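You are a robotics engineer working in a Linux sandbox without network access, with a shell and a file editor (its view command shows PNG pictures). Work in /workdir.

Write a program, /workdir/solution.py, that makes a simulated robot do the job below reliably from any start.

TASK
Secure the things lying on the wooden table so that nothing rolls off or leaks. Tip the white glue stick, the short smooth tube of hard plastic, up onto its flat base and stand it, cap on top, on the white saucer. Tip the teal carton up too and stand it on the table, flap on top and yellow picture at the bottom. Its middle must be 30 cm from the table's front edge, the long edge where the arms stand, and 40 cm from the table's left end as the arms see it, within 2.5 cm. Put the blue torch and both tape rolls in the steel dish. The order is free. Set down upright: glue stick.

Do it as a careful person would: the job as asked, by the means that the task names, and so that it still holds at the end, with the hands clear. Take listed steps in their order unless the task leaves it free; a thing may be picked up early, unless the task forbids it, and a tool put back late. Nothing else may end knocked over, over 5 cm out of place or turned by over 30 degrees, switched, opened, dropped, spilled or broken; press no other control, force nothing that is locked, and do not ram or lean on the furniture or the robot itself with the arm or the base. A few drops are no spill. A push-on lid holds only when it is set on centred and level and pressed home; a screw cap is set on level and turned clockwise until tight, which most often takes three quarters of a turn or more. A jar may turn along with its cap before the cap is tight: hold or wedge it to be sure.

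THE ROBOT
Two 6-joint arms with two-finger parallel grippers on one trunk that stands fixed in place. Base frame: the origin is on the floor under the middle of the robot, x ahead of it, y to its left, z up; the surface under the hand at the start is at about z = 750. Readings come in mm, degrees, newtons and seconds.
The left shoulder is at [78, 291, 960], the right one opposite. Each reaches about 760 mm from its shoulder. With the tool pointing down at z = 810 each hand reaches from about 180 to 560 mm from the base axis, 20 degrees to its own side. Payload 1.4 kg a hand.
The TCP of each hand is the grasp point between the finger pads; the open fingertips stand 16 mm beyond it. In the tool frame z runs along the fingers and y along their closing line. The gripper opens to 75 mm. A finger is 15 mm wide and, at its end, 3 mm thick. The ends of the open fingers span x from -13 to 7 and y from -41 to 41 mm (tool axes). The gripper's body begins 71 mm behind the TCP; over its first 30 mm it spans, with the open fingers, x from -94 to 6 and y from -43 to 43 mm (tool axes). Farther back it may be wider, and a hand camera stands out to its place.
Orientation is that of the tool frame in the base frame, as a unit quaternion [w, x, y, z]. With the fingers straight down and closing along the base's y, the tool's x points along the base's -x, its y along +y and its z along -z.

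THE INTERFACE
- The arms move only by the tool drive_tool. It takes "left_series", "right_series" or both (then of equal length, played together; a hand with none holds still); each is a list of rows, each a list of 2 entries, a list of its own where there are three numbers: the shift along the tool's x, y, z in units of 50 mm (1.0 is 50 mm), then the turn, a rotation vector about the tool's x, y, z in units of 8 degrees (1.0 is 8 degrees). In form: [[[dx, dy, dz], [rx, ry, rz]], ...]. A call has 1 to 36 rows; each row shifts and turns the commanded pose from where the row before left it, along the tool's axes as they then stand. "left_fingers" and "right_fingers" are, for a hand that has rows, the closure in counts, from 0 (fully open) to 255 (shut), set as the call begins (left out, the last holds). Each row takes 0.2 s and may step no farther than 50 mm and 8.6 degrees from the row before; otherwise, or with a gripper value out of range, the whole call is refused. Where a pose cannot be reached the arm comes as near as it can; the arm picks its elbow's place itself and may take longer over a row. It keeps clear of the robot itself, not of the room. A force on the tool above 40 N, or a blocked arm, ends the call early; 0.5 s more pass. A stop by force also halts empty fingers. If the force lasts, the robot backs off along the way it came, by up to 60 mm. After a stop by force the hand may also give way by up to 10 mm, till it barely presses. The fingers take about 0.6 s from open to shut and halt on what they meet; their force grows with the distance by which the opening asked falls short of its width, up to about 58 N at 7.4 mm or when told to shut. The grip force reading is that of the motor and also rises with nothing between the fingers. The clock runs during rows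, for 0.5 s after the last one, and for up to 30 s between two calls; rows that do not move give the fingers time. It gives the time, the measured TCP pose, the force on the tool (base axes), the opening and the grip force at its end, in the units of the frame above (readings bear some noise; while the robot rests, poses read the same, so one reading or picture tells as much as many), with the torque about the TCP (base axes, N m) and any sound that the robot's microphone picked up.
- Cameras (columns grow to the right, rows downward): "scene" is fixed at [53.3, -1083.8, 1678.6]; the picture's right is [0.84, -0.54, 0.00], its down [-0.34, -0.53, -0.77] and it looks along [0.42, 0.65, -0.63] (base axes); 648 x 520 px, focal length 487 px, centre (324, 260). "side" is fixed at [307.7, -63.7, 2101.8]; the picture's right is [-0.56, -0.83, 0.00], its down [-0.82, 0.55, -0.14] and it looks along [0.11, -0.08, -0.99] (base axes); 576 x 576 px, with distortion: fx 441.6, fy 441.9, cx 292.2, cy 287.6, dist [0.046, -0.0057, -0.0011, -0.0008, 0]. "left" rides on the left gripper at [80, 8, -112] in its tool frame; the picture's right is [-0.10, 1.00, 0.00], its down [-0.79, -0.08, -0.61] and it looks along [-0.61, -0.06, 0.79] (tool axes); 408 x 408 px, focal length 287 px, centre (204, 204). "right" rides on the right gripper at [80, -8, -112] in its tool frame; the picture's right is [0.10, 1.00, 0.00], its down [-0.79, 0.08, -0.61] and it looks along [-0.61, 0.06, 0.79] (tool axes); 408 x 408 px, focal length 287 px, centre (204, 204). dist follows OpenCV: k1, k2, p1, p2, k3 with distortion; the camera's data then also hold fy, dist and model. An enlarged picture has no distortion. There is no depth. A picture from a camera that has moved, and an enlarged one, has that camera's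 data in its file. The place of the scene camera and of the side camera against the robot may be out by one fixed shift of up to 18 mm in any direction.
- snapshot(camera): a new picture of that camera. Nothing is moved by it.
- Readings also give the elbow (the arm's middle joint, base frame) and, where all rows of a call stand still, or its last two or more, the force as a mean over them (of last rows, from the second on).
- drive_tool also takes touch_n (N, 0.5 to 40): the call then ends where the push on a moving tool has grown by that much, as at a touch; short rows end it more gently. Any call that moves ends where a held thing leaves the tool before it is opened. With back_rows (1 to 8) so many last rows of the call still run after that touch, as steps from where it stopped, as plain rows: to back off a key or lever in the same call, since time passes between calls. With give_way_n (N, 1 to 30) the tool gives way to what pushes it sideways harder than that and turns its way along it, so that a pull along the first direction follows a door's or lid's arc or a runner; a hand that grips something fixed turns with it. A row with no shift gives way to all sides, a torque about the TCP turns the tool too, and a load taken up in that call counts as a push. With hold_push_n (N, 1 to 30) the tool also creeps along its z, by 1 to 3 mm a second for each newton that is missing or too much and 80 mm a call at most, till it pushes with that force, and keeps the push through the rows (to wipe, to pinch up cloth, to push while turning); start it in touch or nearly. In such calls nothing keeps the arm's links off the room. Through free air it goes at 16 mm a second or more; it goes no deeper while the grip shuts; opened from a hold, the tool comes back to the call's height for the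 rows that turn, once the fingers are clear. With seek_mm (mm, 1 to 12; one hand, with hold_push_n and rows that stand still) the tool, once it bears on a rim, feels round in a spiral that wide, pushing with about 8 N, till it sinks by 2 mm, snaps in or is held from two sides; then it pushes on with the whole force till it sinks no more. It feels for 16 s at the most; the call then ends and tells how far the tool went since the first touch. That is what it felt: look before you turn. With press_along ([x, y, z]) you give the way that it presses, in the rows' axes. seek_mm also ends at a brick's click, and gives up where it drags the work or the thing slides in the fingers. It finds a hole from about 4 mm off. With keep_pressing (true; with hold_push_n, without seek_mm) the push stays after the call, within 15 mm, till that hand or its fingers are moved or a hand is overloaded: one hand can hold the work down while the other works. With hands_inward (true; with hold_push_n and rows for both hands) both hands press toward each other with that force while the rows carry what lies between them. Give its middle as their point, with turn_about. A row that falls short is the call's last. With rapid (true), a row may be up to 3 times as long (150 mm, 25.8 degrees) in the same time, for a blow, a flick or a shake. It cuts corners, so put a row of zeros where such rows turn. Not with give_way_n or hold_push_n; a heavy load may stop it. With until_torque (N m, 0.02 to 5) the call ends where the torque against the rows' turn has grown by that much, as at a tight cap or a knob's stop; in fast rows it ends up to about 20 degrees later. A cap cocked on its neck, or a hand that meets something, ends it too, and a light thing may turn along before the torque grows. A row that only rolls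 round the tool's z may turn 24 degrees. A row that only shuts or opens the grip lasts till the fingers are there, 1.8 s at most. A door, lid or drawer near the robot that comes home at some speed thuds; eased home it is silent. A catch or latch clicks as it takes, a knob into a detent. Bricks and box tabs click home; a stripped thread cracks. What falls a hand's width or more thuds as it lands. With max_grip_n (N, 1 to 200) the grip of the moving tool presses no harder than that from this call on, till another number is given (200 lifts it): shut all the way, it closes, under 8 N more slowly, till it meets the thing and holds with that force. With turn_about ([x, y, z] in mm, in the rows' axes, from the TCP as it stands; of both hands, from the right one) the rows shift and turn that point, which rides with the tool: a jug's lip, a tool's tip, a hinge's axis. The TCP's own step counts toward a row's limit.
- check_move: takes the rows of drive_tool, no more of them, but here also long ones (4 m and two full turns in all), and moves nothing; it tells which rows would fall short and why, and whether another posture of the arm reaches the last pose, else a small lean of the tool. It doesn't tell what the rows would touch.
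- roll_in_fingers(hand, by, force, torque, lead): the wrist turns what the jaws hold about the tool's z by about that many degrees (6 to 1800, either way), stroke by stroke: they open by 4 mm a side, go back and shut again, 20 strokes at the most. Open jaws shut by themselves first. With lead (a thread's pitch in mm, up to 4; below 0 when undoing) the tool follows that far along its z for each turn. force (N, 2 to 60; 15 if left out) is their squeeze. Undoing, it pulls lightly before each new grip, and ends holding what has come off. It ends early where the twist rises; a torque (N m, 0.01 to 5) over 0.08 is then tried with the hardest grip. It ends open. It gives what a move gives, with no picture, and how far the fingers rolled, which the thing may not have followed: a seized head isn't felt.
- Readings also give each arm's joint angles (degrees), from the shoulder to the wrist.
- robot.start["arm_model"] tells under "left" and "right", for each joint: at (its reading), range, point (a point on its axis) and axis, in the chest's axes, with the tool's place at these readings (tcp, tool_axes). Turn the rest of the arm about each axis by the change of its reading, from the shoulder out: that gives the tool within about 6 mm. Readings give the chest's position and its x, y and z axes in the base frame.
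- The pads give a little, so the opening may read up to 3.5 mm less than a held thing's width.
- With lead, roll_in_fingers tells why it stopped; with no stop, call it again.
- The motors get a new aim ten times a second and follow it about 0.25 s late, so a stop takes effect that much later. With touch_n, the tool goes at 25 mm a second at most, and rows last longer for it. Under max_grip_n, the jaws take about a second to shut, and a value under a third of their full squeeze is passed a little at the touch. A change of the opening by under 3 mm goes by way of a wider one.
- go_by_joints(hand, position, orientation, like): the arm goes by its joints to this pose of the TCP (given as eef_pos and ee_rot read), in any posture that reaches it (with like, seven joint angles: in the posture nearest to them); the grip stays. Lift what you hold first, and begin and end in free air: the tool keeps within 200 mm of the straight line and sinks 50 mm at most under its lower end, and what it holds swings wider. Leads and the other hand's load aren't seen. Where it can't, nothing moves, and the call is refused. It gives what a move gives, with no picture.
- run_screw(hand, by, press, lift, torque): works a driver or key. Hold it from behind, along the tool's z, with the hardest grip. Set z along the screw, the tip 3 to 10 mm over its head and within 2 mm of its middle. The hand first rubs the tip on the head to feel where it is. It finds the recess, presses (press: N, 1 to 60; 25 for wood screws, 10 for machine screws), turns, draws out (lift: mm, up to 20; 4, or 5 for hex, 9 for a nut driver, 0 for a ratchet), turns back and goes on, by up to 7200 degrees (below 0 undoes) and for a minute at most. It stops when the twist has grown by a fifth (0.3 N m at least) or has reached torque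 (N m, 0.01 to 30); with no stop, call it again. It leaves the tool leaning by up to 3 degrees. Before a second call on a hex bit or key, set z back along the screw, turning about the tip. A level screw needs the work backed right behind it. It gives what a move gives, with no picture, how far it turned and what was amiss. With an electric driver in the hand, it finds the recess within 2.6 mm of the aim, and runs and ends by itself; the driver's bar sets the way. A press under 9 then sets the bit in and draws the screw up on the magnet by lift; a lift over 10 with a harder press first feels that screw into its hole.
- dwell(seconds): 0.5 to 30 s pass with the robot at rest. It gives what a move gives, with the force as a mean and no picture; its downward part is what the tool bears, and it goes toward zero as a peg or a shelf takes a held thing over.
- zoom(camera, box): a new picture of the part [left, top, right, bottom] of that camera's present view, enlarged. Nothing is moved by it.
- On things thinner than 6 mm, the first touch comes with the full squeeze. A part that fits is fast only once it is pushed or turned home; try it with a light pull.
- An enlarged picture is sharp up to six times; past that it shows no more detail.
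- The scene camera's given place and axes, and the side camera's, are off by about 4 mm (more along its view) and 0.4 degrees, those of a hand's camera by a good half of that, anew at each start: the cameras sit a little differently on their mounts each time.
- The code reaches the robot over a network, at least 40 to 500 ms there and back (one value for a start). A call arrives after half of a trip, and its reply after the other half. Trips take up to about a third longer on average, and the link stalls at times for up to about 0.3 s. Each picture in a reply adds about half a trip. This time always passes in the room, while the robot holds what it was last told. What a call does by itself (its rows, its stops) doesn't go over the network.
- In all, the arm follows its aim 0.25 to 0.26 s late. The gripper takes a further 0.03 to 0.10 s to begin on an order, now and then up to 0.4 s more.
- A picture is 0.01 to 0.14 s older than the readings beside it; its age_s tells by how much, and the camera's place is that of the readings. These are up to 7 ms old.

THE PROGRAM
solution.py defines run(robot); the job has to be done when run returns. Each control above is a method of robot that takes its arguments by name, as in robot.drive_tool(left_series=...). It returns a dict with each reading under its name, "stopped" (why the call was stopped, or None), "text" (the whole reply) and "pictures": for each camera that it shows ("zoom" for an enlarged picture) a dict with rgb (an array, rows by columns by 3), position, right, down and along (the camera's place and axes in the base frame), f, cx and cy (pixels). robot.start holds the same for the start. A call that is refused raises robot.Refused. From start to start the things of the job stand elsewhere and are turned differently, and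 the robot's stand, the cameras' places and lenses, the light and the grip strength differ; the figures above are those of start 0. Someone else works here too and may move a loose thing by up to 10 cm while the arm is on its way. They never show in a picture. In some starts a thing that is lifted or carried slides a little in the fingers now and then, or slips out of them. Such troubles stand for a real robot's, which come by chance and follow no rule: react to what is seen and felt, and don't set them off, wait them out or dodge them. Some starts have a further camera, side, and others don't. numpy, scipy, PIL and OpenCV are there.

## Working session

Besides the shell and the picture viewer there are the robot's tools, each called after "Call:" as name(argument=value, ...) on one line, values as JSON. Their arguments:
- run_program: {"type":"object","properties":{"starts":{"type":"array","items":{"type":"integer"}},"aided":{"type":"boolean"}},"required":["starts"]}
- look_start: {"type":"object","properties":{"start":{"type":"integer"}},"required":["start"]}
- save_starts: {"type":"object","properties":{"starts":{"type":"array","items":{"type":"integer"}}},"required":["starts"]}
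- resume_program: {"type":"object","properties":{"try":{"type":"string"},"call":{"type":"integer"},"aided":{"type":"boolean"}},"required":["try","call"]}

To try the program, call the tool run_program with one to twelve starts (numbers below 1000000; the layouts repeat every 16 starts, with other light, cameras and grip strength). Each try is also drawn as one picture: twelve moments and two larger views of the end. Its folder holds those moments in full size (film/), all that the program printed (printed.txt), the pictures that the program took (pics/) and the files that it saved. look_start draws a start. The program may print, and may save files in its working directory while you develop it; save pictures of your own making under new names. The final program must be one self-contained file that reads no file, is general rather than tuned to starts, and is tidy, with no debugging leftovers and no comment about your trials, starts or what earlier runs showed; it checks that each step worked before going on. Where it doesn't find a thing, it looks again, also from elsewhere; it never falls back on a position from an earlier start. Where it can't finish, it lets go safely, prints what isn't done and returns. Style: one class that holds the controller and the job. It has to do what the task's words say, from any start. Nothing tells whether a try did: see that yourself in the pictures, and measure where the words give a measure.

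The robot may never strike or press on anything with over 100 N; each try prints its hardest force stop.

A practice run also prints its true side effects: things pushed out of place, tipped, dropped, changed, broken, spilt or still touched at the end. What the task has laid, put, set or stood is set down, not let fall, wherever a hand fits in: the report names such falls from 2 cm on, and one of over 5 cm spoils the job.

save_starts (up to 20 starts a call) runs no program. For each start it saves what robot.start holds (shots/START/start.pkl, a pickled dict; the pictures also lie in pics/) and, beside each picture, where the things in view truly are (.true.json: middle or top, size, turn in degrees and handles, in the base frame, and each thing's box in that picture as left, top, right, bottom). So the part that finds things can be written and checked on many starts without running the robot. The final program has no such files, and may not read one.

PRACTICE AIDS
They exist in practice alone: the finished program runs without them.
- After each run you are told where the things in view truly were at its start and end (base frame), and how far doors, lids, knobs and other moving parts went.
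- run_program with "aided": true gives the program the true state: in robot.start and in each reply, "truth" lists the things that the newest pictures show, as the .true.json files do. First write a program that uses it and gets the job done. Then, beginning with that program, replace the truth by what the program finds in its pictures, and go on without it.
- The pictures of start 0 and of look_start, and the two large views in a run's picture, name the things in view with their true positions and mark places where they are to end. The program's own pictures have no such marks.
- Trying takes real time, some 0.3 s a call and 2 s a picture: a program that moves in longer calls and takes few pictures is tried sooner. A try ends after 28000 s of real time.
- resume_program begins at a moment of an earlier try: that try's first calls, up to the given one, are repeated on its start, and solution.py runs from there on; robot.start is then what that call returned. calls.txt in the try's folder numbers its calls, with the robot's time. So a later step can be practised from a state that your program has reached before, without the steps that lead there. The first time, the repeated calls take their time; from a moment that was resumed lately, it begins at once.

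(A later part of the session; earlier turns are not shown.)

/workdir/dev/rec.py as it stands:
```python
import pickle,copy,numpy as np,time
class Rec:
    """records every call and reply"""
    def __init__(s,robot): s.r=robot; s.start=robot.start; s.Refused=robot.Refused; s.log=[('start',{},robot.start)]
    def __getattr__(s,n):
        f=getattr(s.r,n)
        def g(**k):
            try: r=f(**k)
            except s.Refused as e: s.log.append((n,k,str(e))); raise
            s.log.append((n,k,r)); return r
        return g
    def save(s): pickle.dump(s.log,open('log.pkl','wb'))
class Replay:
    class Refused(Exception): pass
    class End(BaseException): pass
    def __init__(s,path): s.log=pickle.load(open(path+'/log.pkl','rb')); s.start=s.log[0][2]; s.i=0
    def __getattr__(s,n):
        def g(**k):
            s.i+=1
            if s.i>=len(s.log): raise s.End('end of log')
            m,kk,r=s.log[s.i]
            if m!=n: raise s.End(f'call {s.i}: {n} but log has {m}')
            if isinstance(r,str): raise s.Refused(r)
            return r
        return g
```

```bash
cd /workdir/dev; cat build.sh; ./build.sh; wc -l src/*.py ../solution.py; grep -n "workdir\|import" ../solution.py
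```

```text
#!/bin/bash
# usage: build.sh [experiment file]; without one, the plain solution
cd /workdir/dev; cat src/*.py > core.py
if [ -n "$1" ]; then (cat core.py; echo; echo "import sys; sys.path.insert(0,'/workdir/dev')"; cat $1) > ../solution.py; else cp core.py ../solution.py; fi
    82 src/00_head.py
   154 src/10_geo.py
   121 src/20_motion.py
    97 src/30_pictures.py
   187 src/40_calib.py
   280 src/50_things.py
   226 src/60_plan.py
   301 src/70_job.py
  1448 ../solution.py
  2896 total
7:from contextlib import suppress
8:from itertools import product
9:from types import SimpleNamespace
11:import cv2
12:import numpy as np
13:from scipy.optimize import least_squares
14:from scipy.spatial.transform import Rotation
```

```bash
cd /workdir/dev; cat src/00_head.py src/10_geo.py src/20_motion.py
```

```text
"""Stand up the glue stick and the carton, and put the torch and the tape rolls in the dish.

The arms and the scene camera are first calibrated against each other on the grain of the table.
Then each thing is found by its outline, moved along a planned route, and looked at again.
Lengths are in mm and angles in degrees.  A pose is a 4 x 4 matrix in the base frame.
"""
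from contextlib import suppress
from itertools import product
from types import SimpleNamespace

import cv2
import numpy as np
from scipy.optimize import least_squares
from scipy.spatial.transform import Rotation

X, Y, Z = np.eye(3)
TABLE, TABLE_THICKNESS = 750.0, 14.0
CARTON_FROM_FRONT, CARTON_FROM_LEFT = 300.0, 400.0

# The arms: link lengths, each hand camera's place and axes in the tool frame, and the joints' friction.
SIDES = {"left": 1, "right": -1}
SHOULDER = np.array([60.0, 300.0, 960.0])
UPPER_ARM, FOREARM, ELBOW_KINK = 264.0, 252.24, 13.76
WRIST, HAND, HAND_OFFSET = 74.0, 166.3, 44.0
CAMERA_AT, CAMERA_RIGHT, CAMERA_ALONG = (79.6, 7.7, -111.3), (-0.0974, 0.9952, 0.0), (-0.6091, -0.0596, 0.7909)
FINGERTIPS = np.array([[6.3, -39, 16], [6.3, 39, 16]])
OPENING = 75.0
FRICTION = np.array([0.2, 0.6, 0.35, 0.28, 0.33, 0.28])
STAND_FRONT, STAND_TOP, SHOULDER_RADIUS = 159.0, 854.0, 57.0
PARKED = np.array([-100.0, -25.0, 80.0, 80.0, 90.0, 0.0])
READY = np.array([-10.0, -5.0, 100.0, 80.0, 90.0, 0.0])

# An arm's errors are the zeros of its joints, and a shift and a turn each of its shoulder and of its camera.
USUAL_ERRORS = np.array([0, 0.75, 0, 0, 0, 0] + [0, 0, 0, 0, -1.1, 0] + [0] * 6)
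ERRORS_SPREAD = np.array([1, 1, 1, 4, 4, 4] + [15, 15, 15, 0.3, 0.4, 0.1] + [2.5] * 3 + [0.25] * 3)

# Where the left hand looks from to calibrate itself (x, y, z, lean, heading); the right one mirrors it.
LOOKOUTS = ((380, 200, 930, 0, 0), (450, 240, 910, 0, -85), (400, 70, 910, 0, 35),
            (510, 60, 920, 28, -45), (500, 130, 910, 18, 55), (370, 150, 900, -12, -25))

# The part of the table's plane that is mapped: least x, least y, depth, width.
MAP = (150.0, -560.0, 660, 1040)

# The gaps that are told apart between the hand and a thing, how high a thing is lifted, and the most moves to try.
GAPS, LIFT, MOST_MOVES = (1, 4, 8, 14), 52.0, 22

# The least match with a picture for a thing to count as seen, and as surely seen.
SEEN, SURE = 0.5, 0.72

# The things, each with its z along its axis, towards the cap, flap or head.
#   rings: z and the two half widths of the outer shape; power: 2 for a round section, more for a square one
#   hollow: half widths and height over the table, from the rim in to the floor
#   colours: what its outline is filled with, the telling one first; bands: from z, to z, colour, least share
#   rests: turn about z, tilt of z from the vertical and height of the middle, for each way it can rest
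#   repeat: the turn about z after which it is gripped the same; grips: where along z
#   lowest: the fingertips' least height over what it rests on; squeeze: in N
#   yellow: the z below which it looks like the wood; least: the match that a new find needs
SHAPES = {
    "glue stick": dict(rings=[(-40.8, 10, 10), (40.8, 10, 10)], colours=("pale", "grey"), bands=[(-38, 38, "pale", 0.8)],
                       rests=[(0, 90, 10), (0, 0, 40.8)], repeat=15, grips=(6, -2), lowest=2, squeeze=20,
                       least=0.77),
    "carton": dict(rings=[(-71, 29, 21), (71, 29, 21)], power=60, colours=("teal", "grey", "cool"),
                   bands=[(48, 68, "teal", 0.6), (18, 45, "cool", 0.6), (-40, -15, "cool", 0.5),
                          (71.01, 72, "teal", 0.4), (-72, -71.01, "unteal", 0.7)],
                   rests=[(90, 90, 21), (0, 90, 29), (0, 0, 71), (0, 180, 71)], repeat=90, grips=(0, 14, 30),
                   lowest=5, squeeze=25, yellow=-42, least=0.7),
    "torch": dict(rings=[(-65, 14, 14), (20, 15, 15), (35, 18, 18), (65, 18, 18)], colours=("blue", "teal", "dark"),
                  bands=[(15, 60, "blue", 0.6), (-48, -18, "dark", 0.7)],
                  rests=[(0, 88, 17)], repeat=90, grips=(-19, -26), lowest=7, squeeze=30, least=0.58),
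    "tape roll": dict(rings=[(-12.5, 16.5, 16.5), (-10, 17.7, 17.7), (10, 17.7, 17.7), (12.5, 16.5, 16.5)], colours=("pink", "pale"),
                      bands=[(-11, 11, "pink", 0.85), (12.6, 13, "grey", 0.7), (-13, -12.6, "grey", 0.7)],
                      rests=[(0, 0, 12.5), (0, 90, 18)], repeat=15, grips=(0,), lowest=8, squeeze=15, least=0.65),
    "dish": dict(rings=[(35, 92, 54.5), (38, 91, 53.5)], power=2.3, colours=("grey", "blue", "pink"),
                 bands=[(38.01, 39, "unwood", 0.9)], rests=[(0, 0, 0)], least=0.65,
                 hollow=[(92, 54.5, 39), (85, 49.5, 38), (73, 44.5, 4)]),
    "saucer": dict(rings=[(15.5, 60, 60), (17.5, 60, 60)], colours=("pale",), bands=[(17.51, 18, "pale", 0.9)],
                   rests=[(0, 0, 0)], least=0.7, hollow=[(60, 60, 18), (44, 44, 14), (34, 34, 5)]),
}

# The corners of a box round the torch's switch, which the fingers keep off.
SWITCH = np.array(list(product((-22, 22), (-11, 11), (-6, 12))))


class TableJob:
    """The controller of both arms and the job that they do."""

    class Trouble(Exception):
        """A step didn't work."""

    class Thing:
        """One of the things of the job: its shape, where it was last seen, and what has been tried with it."""

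        def __init__(self, name, power=2, hollow=None, yellow=-np.inf, **shape):
            vars(self).update(shape, name=name, power=power, hollow=hollow, yellow=yellow)
            self.pose = self.lost_at = None
            self.held, self.failures, self.stopovers, self.hunts = False, [], 0, 0

        def lose(self, where):
            self.pose, self.lost_at, self.held = None, where, False

    def __init__(self, robot):
        self.robot = robot
        self.reading = robot.start
        ranges = np.delete(robot.start["arm_model"]["left"]["range"], 2, axis=0)
        self.low, self.high = ranges.T
        self.aim = {side: self.read_pose(side) for side in SIDES}
        self.bias = {side: np.zeros(6) for side in SIDES}
        self.errors = {side: USUAL_ERRORS for side in SIDES}
        self.fingertips = {side: [] for side in SIDES}
        self.sights = []
        self.camera_error = np.zeros(6)
        self.wood = {}
        self.overview = self.grain = self.corner = self.clutter = None
        self.things = [self.model(name) for name in ("dish", "saucer", "carton", "torch", "glue stick",
                                                     "tape roll", "tape roll")]
        self.dish, self.saucer, self.carton, self.torch, self.stick, *self.rolls = self.things

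    # ---------------------------------------------------------------- geometry

    @staticmethod
    def pose(at=(0, 0, 0), turn=(0, 0, 0), axes=None):
        """Poses from places and either rotation vectors or matrices of axes."""
        if axes is None:
            turn = np.radians(turn)
            axes = Rotation.from_rotvec(turn.reshape(-1, 3)).as_matrix().reshape(turn.shape + (3,))
        at = np.asarray(at, float)
        out = np.zeros(np.broadcast_shapes(at.shape[:-1], axes.shape[:-2]) + (4, 4))
        out[..., :3, :3], out[..., :3, 3], out[..., 3, 3] = axes, at, 1
        return out

    @staticmethod
    def carry(pose, points):
        return points @ np.swapaxes(pose[..., :3, :3], -1, -2) + pose[..., None, :3, 3]

    @staticmethod
    def turn_of(pose):
        return np.degrees(Rotation.from_matrix(pose[..., :3, :3]).as_rotvec())

    def nudge(self, pose, step):
        """The pose shifted by step[:3] and turned about its own origin by step[3:], in base axes."""
        return self.pose(pose[:3, 3] + step[..., :3], axes=self.pose(turn=step[..., 3:])[..., :3, :3] @ pose[:3, :3])

    # ---------------------------------------------------------------- the arms' model

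    def forward(self, side, joints):
        """The tool's pose at these joint angles, and the middles of the shoulder, the elbow and the wrist's three motors."""
        sign = SIDES[side]
        pan, lift, bend, pitch, swing, roll = np.moveaxis(np.radians(joints), -1, 0)[..., None]
        out = np.cos(pan) * X - sign * np.sin(pan) * Y
        across = np.cross(Z, out)
        upper, fore, down = (np.sin(a) * out + np.cos(a) * Z
                             for a in (lift, lift + bend - np.radians(ELBOW_KINK), lift + bend + pitch))
        shoulder = SHOULDER * [1, sign, 1] + 20 * out
        elbow = shoulder + UPPER_ARM * upper
        wrist = elbow + FOREARM * fore
        centre = wrist + WRIST * down
        z = np.sin(swing) * down - sign * np.cos(swing) * across
        inward = np.cross(across, down)
        x = np.cos(roll) * inward - sign * np.sin(roll) * np.cross(z, inward)
        tool = self.pose(centre + HAND * z + HAND_OFFSET * x, axes=np.stack([x, np.cross(z, x), z], -1))
        return tool, np.stack([shoulder, elbow, wrist, centre, centre - 65 * inward], -2)

    def inverse(self, side, tool):
        """The joint angles for a pose of the tool, and by how much the arm is longer than needed."""
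        sign = SIDES[side]
        x, z = tool[..., :3, 0], tool[..., :3, 2]
        centre = tool[..., :3, 3] - HAND * z - HAND_OFFSET * x - SHOULDER * [1, sign, 1]
        pan = np.arctan2(centre[..., 1], centre[..., 0])
        out = np.cos(pan)[..., None] * X + np.sin(pan)[..., None] * Y
        across = np.cross(Z, out)
        pitch = np.arctan2((z * out).sum(-1), z[..., 2])
        ahead = np.hypot(centre[..., 0], centre[..., 1]) - 20 - WRIST * np.sin(pitch)
        above = centre[..., 2] - WRIST * np.cos(pitch)
        span = np.hypot(ahead, above)
        lift = np.arctan2(ahead, above) - np.arccos(np.clip(
            (UPPER_ARM ** 2 + span ** 2 - FOREARM ** 2) / (2 * UPPER_ARM * span), -1, 1))
        bend = np.radians(ELBOW_KINK) + np.arccos(np.clip(
            (span ** 2 - UPPER_ARM ** 2 - FOREARM ** 2) / (2 * UPPER_ARM * FOREARM), -1, 1))
        inward = np.cos(pitch)[..., None] * out - np.sin(pitch)[..., None] * Z
        swing = np.arccos(np.clip(-sign * (z * across).sum(-1), -1, 1))
        roll = -sign * np.arctan2((x * np.cross(z, inward)).sum(-1), (x * inward).sum(-1))
        pitch = (pitch - lift - bend + np.pi) % (2 * np.pi) - np.pi
        joints = np.degrees(np.stack([-sign * pan, lift, bend, pitch, swing, roll], -1))
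        return joints, UPPER_ARM + FOREARM - span

    @staticmethod
    def sag(joints):
        """How far the wrist's joints give under the hand's weight."""
        slope, swing = np.radians(joints[..., 1:4].sum(-1, keepdims=True)), np.radians(joints[..., 4:5])
        return ((0.77 + 0.39 * np.sin(swing)) * np.sin(slope) * np.eye(6)[3]
                - 0.39 * np.cos(swing) * np.cos(slope) * np.eye(6)[4])

    def base(self, side, errors):
        """The shift and turn that take the arm from where it is built to be to where it is."""
        shoulder = SHOULDER * [1, SIDES[side], 1]
        return self.pose(shoulder + errors[6:9], errors[9:12]) @ self.pose(-shoulder)

    def tool_at(self, side, joints, errors=None):
        """Where the tool truly is when the joints read so."""
        errors = self.errors[side] if errors is None else errors
        return self.base(side, errors) @ self.forward(side, joints + errors[:6] + self.sag(joints))[0]

    def links(self, side, joints):
        """Where the shoulder, the elbow and the wrist's three motors truly are when the joints read so."""
        errors = self.errors[side]
        return self.carry(self.base(side, errors), self.forward(side, joints + errors[:6])[1])

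    def joints_for(self, side, tool):
        """What the joints read when the tool truly is there, and their least distance from any limit."""
        errors = self.errors[side]
        joints, spare = self.inverse(side, np.linalg.inv(self.base(side, errors)) @ tool)
        read = joints - errors[:6] - self.sag(joints - errors[:6])
        room = np.minimum(np.minimum(joints, read) - self.low, self.high - np.maximum(joints, read)).min(-1)
        return read, np.minimum(room, spare / 2)

    def mount(self, side, errors=None):
        """The hand camera's pose in the tool frame."""
        errors = self.errors[side] if errors is None else errors
        mirror = np.array([1, SIDES[side], 1])
        right, along = CAMERA_RIGHT * mirror * SIDES[side], CAMERA_ALONG * mirror
        return self.nudge(self.camera_pose(CAMERA_AT * mirror, right, along), errors[12:])

    def camera_pose(self, position, right, along):
        u, _, v = np.linalg.svd(np.stack([right, np.cross(along, right), along], 1))
        return self.pose(position, axes=u @ v)

    def read_pose(self, side):
        axes = Rotation.from_quat(np.roll(self.reading[side + "_ee_rot"], -1)).as_matrix()
        return self.pose(self.reading[side + "_eef_pos"], axes=axes)

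    def joints(self, side):
        return self.inverse(side, self.read_pose(side))[0]

    def tool(self, side):
        return self.tool_at(side, self.joints(side))


    # ---------------------------------------------------------------- motion

    def send(self, side, poses, **options):
        """Command one row for each of these poses."""
        steps = np.linalg.inv(np.concatenate([self.aim[side][None], poses[:-1]])) @ poses
        rows = np.stack([steps[:, :3, 3] / 50, self.turn_of(steps) / 8], 1).tolist()
        try:
            self.reading = self.robot.drive_tool(**{side + "_series": rows}, **options)
        except self.robot.Refused as refusal:
            raise self.Trouble(f"a move of the {side} arm was refused: {refusal}") from None
        self.aim[side] = poses[-1]
        if self.reading["stopped"] or "out of reach" in self.reading["text"]:
            self.aim[side], self.bias[side] = self.read_pose(side), np.zeros(6)
            raise self.Trouble(f"the {side} arm stopped: {self.reading['stopped'] or 'out of reach'}")

    def follow(self, side, corners, stride=32.0):
        """Go through these joint angles at an even pace, leading each joint by its friction."""
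        corners = np.vstack([self.joints(side), corners])
        share = np.linspace(0, len(corners) - 1, 30 * len(corners))
        fine = np.stack([np.interp(share, np.arange(len(corners)), column) for column in corners.T], 1)
        poses = self.forward(side, fine)[0]
        steps = np.linalg.inv(poses[:-1]) @ poses[1:]
        cost = np.maximum(np.linalg.norm(steps[:, :3, 3], axis=1) / stride,
                          np.linalg.norm(self.turn_of(steps), axis=1) / min(5.5, stride / 4))
        cost = np.r_[0, np.cumsum(cost + 1e-9)]
        count = int(cost[-1]) + 3
        pace = np.minimum(1, np.minimum(np.arange(1, count + 1), np.arange(count, 0, -1)) / 2)
        marks = np.cumsum(pace) / pace.sum() * cost[-1]
        path = np.stack([np.interp(marks, cost, column) for column in fine.T], 1)
        way = np.clip(np.diff(path, axis=0, prepend=corners[:1]) / (0.12 * pace / min(pace.sum(), 4))[:, None], -1, 1)
        path = path + self.bias[side] + FRICTION * way
        gap = self.inverse(side, self.aim[side])[0] - path[0]
        lead_in = path[0] + gap * np.linspace(1, 0, int(abs(gap).sum() / 4) + 2)[1:-1, None]
        poses = self.forward(side, np.clip(np.vstack([lead_in, path]), self.low + 0.2, self.high - 0.2))[0]
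        for first in range(0, len(poses), 36):
            self.send(side, poses[first:first + 36])

    def straight(self, side, target):
        """Take the tool along a straight line to a pose."""
        start = self.tool(side)
        step = np.r_[(target - start)[:3, 3], self.turn_of(target @ np.linalg.inv(start))]
        self.follow(side, self.joints_for(side, self.nudge(start, np.linspace(0, step, 7)[1:]))[0], 14)

    def settle(self, side, target, tolerance=2.0):
        """Work off what friction and load have left between the tool and its target; returns what remains."""
        wanted, miss = self.joints_for(side, target)[0], np.inf
        for attempt in range(5):
            tool = self.tool(side)
            before, miss = miss, np.linalg.norm((target - tool)[:3, 3])
            skew = np.linalg.norm(self.turn_of(target @ np.linalg.inv(tool)))
            if miss > max(12, 0.85 * before) or np.linalg.norm(self.reading[side + "_ft_force"]) > 26:
                raise self.Trouble(f"something is in the way of the {side} arm")
            if attempt == 4 or max(miss, 1.5 * skew) < tolerance:
                return miss
            self.bias[side] = np.clip(self.bias[side] + 0.6 * (wanted - self.joints(side)), -2, 2)
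            self.follow(side, wanted)

    def close_in(self, side, target, way, start, end):
        """Settle at a gap before a pose, then close in step by step to another gap, or until the hand is held up.

        Returns the gap that is left then, or None if nothing was in the way.
        """
        def go(gap):
            self.straight(side, self.pose(gap * way) @ target)
            return way @ (self.tool(side) - target)[:3, 3]

        go(start)
        self.settle(side, self.pose(start * way) @ target)
        asked, left, stall = start, way @ (self.tool(side) - target)[:3, 3], 0
        while left > end + 2 and asked > end - 20:
            # The steps get shorter as the pose comes near, the more so if it is to be passed.
            step = 4 if stall else np.clip(0.5 * left if end else min(0.45 * left + 5, left), 4, 15)
            asked -= step
            before, left = left, go(asked)
            stall = 0 if before - left > 0.6 * step else stall + step - (before - left)
            # Friction holds the hand up too for a while, so the farther from the pose, the clearer the sign has to be.
            if stall > (5 if way @ self.reading[side + "_ft_force"] > 6.5 else np.interp(left, (3, 8), (4.5, 11))):
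                return left
        return None

    def set_fingers(self, side, opening, squeeze=200):
        """Open or shut the fingers with the arm at rest."""
        if min(opening, self.reading[side + "_width"] + 2) < OPENING:
            counts = int(round(255 * (1 - min(opening / OPENING, 1))))
            self.send(side, np.array([self.aim[side]] * 3), **{side + "_fingers": counts}, max_grip_n=squeeze)

    def jump(self, side, joints):
        """Go by the joints through free air; this also makes the commanded pose known exactly."""
        target = self.forward(side, joints)[0]
        with suppress(self.robot.Refused):
            self.reading = self.robot.go_by_joints(
                hand=side, position=target[:3, 3].tolist(), like=np.insert(joints, 2, 0).tolist(),
                orientation=np.roll(Rotation.from_matrix(target[:3, :3]).as_quat(), 1).tolist())
            self.aim[side], self.bias[side] = self.read_pose(side) if self.reading["stopped"] else target, np.zeros(6)

    def travel(self, side, joints, heights, load=None):
        """Go to these joint angles on the lowest arch that keeps the arm and its load clear."""
        if self.joints(side)[0] < READY[0] - 45:
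            self.follow(side, READY)
        start, share = self.joints(side), np.linspace(0, 1, 33)[1:, None]
        arch = np.sqrt(np.abs(np.sin(np.pi * share)))
        points = self.hand_points(self.reading[side + "_width"])
        points = points if load is None else np.r_[points, load]
        ways = []
        for rise, draw_in in product((0, 3, 6, 9, 13, 18, 25, 35), (0, 0.7)):
            path = start + (joints - start) * share ** 2 * (3 - 2 * share) + rise * arch * [0, -1, draw_in, 0, 0, 0]
            path = np.clip(path, self.low + 1.5, self.high - 1.5)
            room = self.room(side, path[:-1], points, heights, sink=10 * arch[:-1])
            ways.append((room.min() + 0.2 * room.mean() - 0.02 * rise, room.min(), path))
        _, room, path = max(ways, key=lambda way: way[0])
        if room < min(self.room(side, start[None], points, heights)[0] - 4, -1):
            raise self.Trouble(f"the {side} arm finds no clear way")
        self.follow(side, path, 32 if load is None else 24)

    def park(self, side):
        """Take an arm up and out of the scene camera's view."""
        if abs(self.joints(side) - PARKED).max() > 5:
            self.travel(side, READY, self.heights())
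            self.jump(side, READY)
            self.follow(side, PARKED)
```

```bash
cd /workdir/dev; cat src/30_pictures.py src/40_calib.py
```

```text
    # ---------------------------------------------------------------- pictures

    def picture(self, camera, box=None):
        """An enlarged picture of a camera, with the camera's corrected pose."""
        height, width = self.robot.start["pictures"][camera]["rgb"].shape[:2]
        box = np.clip([0, 0, width, height] if box is None else box, 0, [width, height] * 2)
        data = self.robot.zoom(camera=camera, box=[int(edge) for edge in box])["pictures"]["zoom"]
        shot = self.view(camera, data)
        shot.rgb = data["rgb"].astype(np.float32)
        return shot

    def view(self, camera, data=None):
        """A camera's lens and present pose, without a picture."""
        data = self.robot.start["pictures"][camera] if data is None else data
        shot = SimpleNamespace(camera=camera, size=np.array(data["rgb"].shape[1::-1]), f=data["f"],
                               middle=np.array([data["cx"], data["cy"]]) - 0.5)
        if camera in SIDES:
            shot.joints = self.joints(camera)
        else:
            shot.stated = self.camera_pose(data["position"], data["right"], data["along"])
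        self.place_camera(shot)
        return shot

    def place_camera(self, shot):
        if shot.camera in SIDES:
            shot.pose = self.tool_at(shot.camera, shot.joints) @ self.mount(shot.camera)
        else:
            shot.pose = self.nudge(shot.stated, self.camera_error * (shot.camera == "scene"))

    @staticmethod
    def project(shot, points):
        local = (points - shot.pose[:3, 3]) @ shot.pose[:3, :3]
        return shot.middle + shot.f * local[..., :2] / np.maximum(local[..., 2:], 1e-3)

    @staticmethod
    def hit(camera, rays, height=TABLE):
        """Where rays, given in a camera's axes, meet a level plane."""
        rays = rays @ np.swapaxes(camera[..., :3, :3], -1, -2)
        origin = camera[..., None, :3, 3]
        return origin + rays * (height - origin[..., 2:]) / rays[..., 2:]

    @staticmethod
    def sample(image, at):
        """The image's values at (column, row) places; zero outside it."""
        flat = np.asarray(at, np.float32).reshape(-1, at.shape[-2], 2)
        return cv2.remap(image, flat, None, cv2.INTER_LINEAR).reshape(at.shape[:-1] + image.shape[2:])

    @staticmethod
    def from_above(shot, image, corner, shape, pitch=1.0, height=TABLE):
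        """An image of the shot redrawn on a level plane, with rows along x and columns along y."""
        lens = np.array([[shot.f, 0, shot.middle[0]], [0, shot.f, shot.middle[1]], [0, 0, 1]])
        warp = lens @ shot.pose[:3, :3].T @ np.c_[pitch * Y, pitch * X, np.r_[corner, height] - shot.pose[:3, 3]]
        out = cv2.warpPerspective(image, warp, shape[::-1], flags=cv2.INTER_LINEAR | cv2.WARP_INVERSE_MAP)
        out[warp[2, 0] * np.arange(shape[1]) + warp[2, 1] * np.arange(shape[0])[:, None] + warp[2, 2] <= 0] = 0
        return out

    @staticmethod
    def blur(image, mask, sigma):
        """A blur that takes in the masked pixels only."""
        return cv2.GaussianBlur(image * mask, (0, 0), sigma) / (cv2.GaussianBlur(mask, (0, 0), sigma) + 1e-6)

    @staticmethod
    def is_wood(rgb):
        red, green, blue = cv2.split(cv2.GaussianBlur(rgb, (0, 0), 1))
        return (blue < 0.76 * green) & (red > 0.82 * green) & (red < 1.45 * green) & (green > 10)

    def survey(self, camera="scene"):
        """Enlarged pictures of the working part of the table, joined into one of even brightness."""
        whole = self.view(camera)
        grid = np.stack(np.meshgrid(np.linspace(170, 730, 15), np.linspace(-480, 450, 24), [TABLE]), -1).reshape(-1, 3)
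        spots = self.project(whole, grid)
        low, high = np.clip([spots.min(0), spots.max(0)], 0, whole.size).astype(int)
        scale = np.clip(1.25 * np.linalg.norm(whole.pose[:3, 3] - [450, 0, TABLE]) / whole.f, 2, 4)
        tile = (whole.size / scale).astype(int)
        counts = np.maximum(np.ceil((high - low - 8) / (tile - 8)), 1).astype(int)
        joined = SimpleNamespace(**vars(whole))
        joined.f, joined.middle = whole.f * scale, (whole.middle - low) * scale
        joined.size = ((high - low) * scale).astype(int)
        total, weight = np.zeros((*joined.size[::-1], 3), np.float32), np.zeros(joined.size[::-1], np.float32)
        for top in np.linspace(low[1], max(high[1] - tile[1], 0), counts[1]):
            for left in np.linspace(low[0], max(high[0] - tile[0], 0), counts[0]):
                if not np.all((spots > [left, top]) & (spots < tile + [left, top]), axis=1).any():
                    continue
                shot = self.picture(camera, [left, top, left + tile[0], top + tile[1]])
                ratio = joined.f / shot.f
                warp = np.c_[ratio * np.eye(2), joined.middle - ratio * shot.middle]
                fade = np.minimum.outer(*[np.minimum(np.arange(n), np.arange(n)[::-1]) for n in shot.size[::-1]])
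                fade = cv2.warpAffine(np.clip(fade - 1, 0, 20).astype(np.float32), warp, tuple(joined.size))
                rgb = cv2.warpAffine(shot.rgb, warp, tuple(joined.size), flags=cv2.INTER_CUBIC)
                shared = (fade > 0) & (weight > 0)
                if shared.sum() > 200:
                    rgb *= (total[shared] / weight[shared, None]).sum() / rgb[shared].sum()
                total += rgb * fade[..., None]
                weight += fade
        joined.rgb = np.maximum(total, 0) / np.maximum(weight, 1e-6)[..., None]
        return joined

    # ---------------------------------------------------------------- calibration on the wood's grain

    def grain_of(self, shot, corner, shape, pitch, sigma):
        """The wood's grain seen from above, band-passed and of even contrast, and where there is wood."""
        rgb = self.from_above(shot, shot.rgb, corner, shape, pitch)
        rim = 2 * int(4.5 / pitch) + 1
        mask = cv2.erode(self.is_wood(rgb).astype(np.float32), np.ones((rim, rim)))
        light = np.log(rgb[..., 0] + rgb[..., 1] + 1e-3)
        band = (self.blur(light, mask, sigma / pitch) - self.blur(light, mask, 3 * sigma / pitch)) * mask
        return band / np.sqrt(self.blur(band * band, mask, 8 / pitch) + 1e-5), cv2.erode(mask, np.ones((3, 3)))

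    def map_grain(self):
        """Keep the grain, coarse and fine, with its slopes, as the map that the hand cameras are placed on."""
        self.grain = []
        for sigma in (2.0, 1.2):
            band, mask = self.grain_of(self.overview, MAP[:2], MAP[2:], 1.0, sigma)
            self.grain.append(cv2.merge([band, *np.gradient(band), mask]))

    def on_map(self, image, points):
        return self.sample(image, points[..., 1::-1] - MAP[1::-1])

    def grain_points(self, shot, pitch, sigma):
        """Shuffled points of the grain in a hand's picture: rays, values, slopes along y, and lines' headings."""
        origin = shot.pose[:3, 3]
        reach = np.clip(1.5 * (origin[2] - TABLE), 280, 420)
        size = int(2 * reach / pitch)
        band, mask = self.grain_of(shot, origin[:2] - reach, (size, size), pitch, sigma)
        cells = np.argwhere(mask > 0)
        cells = np.random.default_rng(0).permutation(cells[np.hypot(*(cells * pitch - reach).T) < reach])[:20000]
        points = np.c_[origin[:2] - reach + cells * pitch, np.full(len(cells), TABLE)]
        slope_x, slope_y = np.gradient(band, pitch)
        heading = (cv2.GaussianBlur(part * mask, (0, 0), 8 / pitch)[tuple(cells.T)]
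                   for part in (slope_x ** 2 - slope_y ** 2, 2 * slope_x * slope_y, slope_x ** 2 + slope_y ** 2))
        cosine, sine, energy = heading
        return ((points - origin) @ shot.pose[:3, :3], band[tuple(cells.T)], slope_y[tuple(cells.T)],
                (cosine + 1j * sine) / (energy + 1e-9))

    def settle_on_grain(self, camera, rays, values, layer, rounds, damping=0.01):
        """Refine a camera's pose until its grain lies on the map's; returns the pose and their correlation."""
        for _ in range(rounds):
            points = self.hit(camera, rays)
            arms = points - camera[:3, 3]
            found = self.on_map(layer, points)
            slope = np.c_[found[:, 1:3], -(found[:, 1:3] * arms[:, :2]).sum(1) / arms[:, 2]]
            rates = np.c_[slope, np.radians(np.cross(arms, slope))]
            seen = found[:, 3] > 0.99
            misfit = values - found[:, 0]
            weighted = rates * (0.1 * seen / (1 + misfit ** 2))[:, None]
            camera = self.nudge(camera, 1.5 * np.linalg.solve(weighted.T @ rates + damping * np.eye(6),
                                                              weighted.T @ misfit))
        ours, theirs = values[seen], found[seen, 0]
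        return camera, (ours @ theirs) / np.sqrt((ours @ ours) * (theirs @ theirs) + 1e-9) * (seen.mean() > 0.3)

    def search_grain(self, shot):
        """Bring a hand camera that may be several degrees off near its true pose."""
        rays, _, _, heading = (part[:1500] for part in self.grain_points(shot, 1.5, 1.3))
        if len(rays) < 1500:
            return
        rays = rays @ shot.pose[:3, :3].T
        lever = np.linalg.inv(self.mount(shot.camera))

        def turned(camera, turn):
            return self.nudge(camera @ lever, np.r_[0, 0, 0, turn]) @ np.linalg.inv(lever)

        def crooked(lean):
            line = np.array([lean[0], 1, lean[1]]) - rays * lean[1] / rays[:, 2:]
            return np.r_[abs(heading) ** 3 * (np.arctan2(-line[:, 0], line[:, 1]) - np.angle(heading) / 2), lean * 0.05]

        # The grain runs along the table, which gives two angles; the third, the height and x are searched.
        lean = least_squares(crooked, [0, 0], loss="cauchy", f_scale=0.02).x
        shot.pose = turned(shot.pose, np.degrees([-lean[1], 0, lean[0]]))
        rays, values, _, _ = self.grain_points(shot, 2.0, 2.0)
        band = np.ascontiguousarray(self.grain[0][..., 0])
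        trials = []
        for pitch in range(-9, 10):
            for rise in range(-20, 21, 4):
                cameras = self.pose(np.arange(-30, 31, 2)[:, None] * X + rise * Z) @ turned(shot.pose, pitch * Y)
                fits = self.on_map(band, self.hit(cameras, rays[:800])) @ values[:800]
                trials.append((fits.max(), cameras[fits.argmax()]))
        trials.sort(key=lambda trial: -trial[0])
        shot.pose = max((self.settle_on_grain(camera, rays[:2000], values[:2000], self.grain[0], 8, 0.3)
                         for _, camera in trials[:12]), key=lambda result: result[1])[0]

    def locate_camera(self, shot):
        """Find a hand camera's true pose from the grain and note what it tells; returns whether that succeeded."""
        rays, values, _, _ = self.grain_points(shot, 2.0, 2.0)
        if len(rays) < 1500:
            return False
        shot.pose = self.settle_on_grain(shot.pose, rays[:3000], values[:3000], self.grain[0], 8, 0.3)[0]
        rays, values, slopes, _ = self.grain_points(shot, 1.2, 1.2)
        if len(rays) < 5000:
            return False
        camera = self.settle_on_grain(shot.pose, rays[:5000], values[:5000], self.grain[1], 6)[0]
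        # Only scratches and specks tell the place along the grain.
        shifts = np.arange(-35, 36)
        cameras = self.pose(shifts[:, None] * Y) @ camera
        fits = self.on_map(np.ascontiguousarray(self.grain[1][..., 2]), self.hit(cameras, rays)) @ slopes
        best = fits.argmax()
        shot.pose, match = self.settle_on_grain(cameras[best], rays, values, self.grain[1], 10)
        shot.rays = rays[:40]
        points = self.hit(shot.pose, shot.rays)
        shot.seen = (points - self.overview.pose[:3, 3]) @ self.overview.pose[:3, :3]
        # How shifts of those points, each across the grain and all together along it, tell the tool's error.
        mount = self.mount(shot.camera)
        nudged = self.nudge(shot.pose @ np.linalg.inv(mount), np.diag([0.8] * 3 + [0.15] * 3)) @ mount
        shot.gain = np.linalg.pinv(self.shifts_on_grain(self.hit(nudged, shot.rays) - points))
        return match > 0.55 and fits[best] > 1.6 * fits[abs(shifts - shifts[best]) > 6].max()

    @staticmethod
    def shifts_on_grain(shifts):
        return np.concatenate([shifts[..., 0], shifts[..., 1].mean(-1, keepdims=True)], -1)

    def learn_from(self, shot, search=False):
        """Place a hand's picture on the map and, if that works, add it to the calibration of its arm."""
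        self.place_camera(shot)
        if search:
            self.search_grain(shot)
        if not self.locate_camera(shot):
            return False
        self.sights.append(shot)
        self.fit_errors([shot.camera])
        return True

    def find_fingertips(self, side, shots):
        """The rays to the open fingers' tips, which are the part of all these pictures that is never wood."""
        stack = np.array([shot.rgb for shot in shots])
        yellow = np.sort((stack @ [1, 1, -2]).astype(np.float32), 0)[-2]
        shot = SimpleNamespace(**{**vars(shots[0]), "pose": self.mount(side, USUAL_ERRORS)})
        for tip in FINGERTIPS:
            left, top = self.project(shot, tip).astype(int) - 16
            part = cv2.resize(yellow[top:top + 40, left:left + 32], None, fx=4, fy=4, interpolation=cv2.INTER_CUBIC)
            labels = cv2.connectedComponents(np.uint8(part < (np.median(part[:16]) + np.percentile(part, 4)) / 2))[1]
            rows, columns = np.nonzero(labels == np.bincount(labels.ravel(), minlength=2)[1:].argmax() + 1)
            end = columns[rows < rows.min(initial=999) + 8]
            if len(end) and rows.min() > 8 and np.ptp(end) < 36:
                spot = np.array([left + (end.mean() + 0.5) / 4, top + rows.min() / 4]) - 0.5
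                self.fingertips[side].append((tip, (spot - shot.middle) / shot.f))

    def fit_errors(self, sides, camera_too=False):
        """Fit the joints' zeros, the shoulders' places and the cameras' mounts, and if asked the overview's camera."""
        stacks = [[np.array([getattr(shot, name) for shot in self.sights if shot.camera == side])
                   for name in ("joints", "rays", "seen", "gain")] for side in sides]

        def misfit(values):
            parts = [values[-6:] / ([10.0] * 3 + [0.4] * 3)]
            above = self.nudge(self.overview.stated, values[-6:]) if camera_too else self.overview.pose
            for side, errors, (joints, rays, seen, gain) in zip(sides, np.split(values[:-6], len(sides)), stacks):
                mount = self.mount(side, errors)
                shifts = self.hit(self.tool_at(side, joints, errors) @ mount, rays) - self.hit(above, seen)
                parts += [(errors - USUAL_ERRORS) / ERRORS_SPREAD, (self.shifts_on_grain(shifts)[:, None] @ gain).ravel()]
                for tip, ray in self.fingertips[side]:
                    local = (tip - mount[:3, 3]) @ mount[:3, :3]
                    parts.append((local[:2] / local[2] - ray) / 0.002)
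            return np.concatenate(parts)

        start = np.concatenate([self.errors[side] for side in sides] + [self.camera_error])
        values = least_squares(misfit, start, loss="soft_l1", f_scale=2, x_scale="jac", ftol=1e-4).x
        self.errors.update(zip(sides, np.split(values[:-6], len(sides))))
        if camera_too:
            self.camera_error = values[-6:]
            self.place_camera(self.overview)

    def looking_down(self, at, lean=0.0, heading=0.0):
        """The tool at a place, leaning forward from straight down and then turned about the vertical."""
        return self.pose(at, heading * Z) @ self.pose(turn=(180 - lean) * Y)

    def calibrate(self):
        """Look at the table from several postures of each arm and learn the arms' and the overview's errors."""
        self.map_grain()
        for side, sign in SIDES.items():
            self.follow(side, READY)
            shots, placed = [], 0
            for x, y, z, lean, heading in LOOKOUTS:
                target = self.looking_down([x, sign * y, z], lean, sign * heading)
                self.follow(side, self.inverse(side, target)[0])
                shots.append(self.picture(side))
                placed += placed > 1 and self.learn_from(shots[-1]) or self.learn_from(shots[-1], search=True)
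            self.follow(side, [READY, PARKED])
            if placed < 3:
                raise self.Trouble(f"the {side} hand's camera can't be placed over the table")
            self.find_fingertips(side, shots)
        self.fit_errors(list(SIDES), camera_too=True)
        self.map_grain()
        for shot in self.sights:
            self.place_camera(shot)
        self.sights = list(filter(self.locate_camera, self.sights))
        self.fit_errors(list(SIDES), camera_too=True)
```

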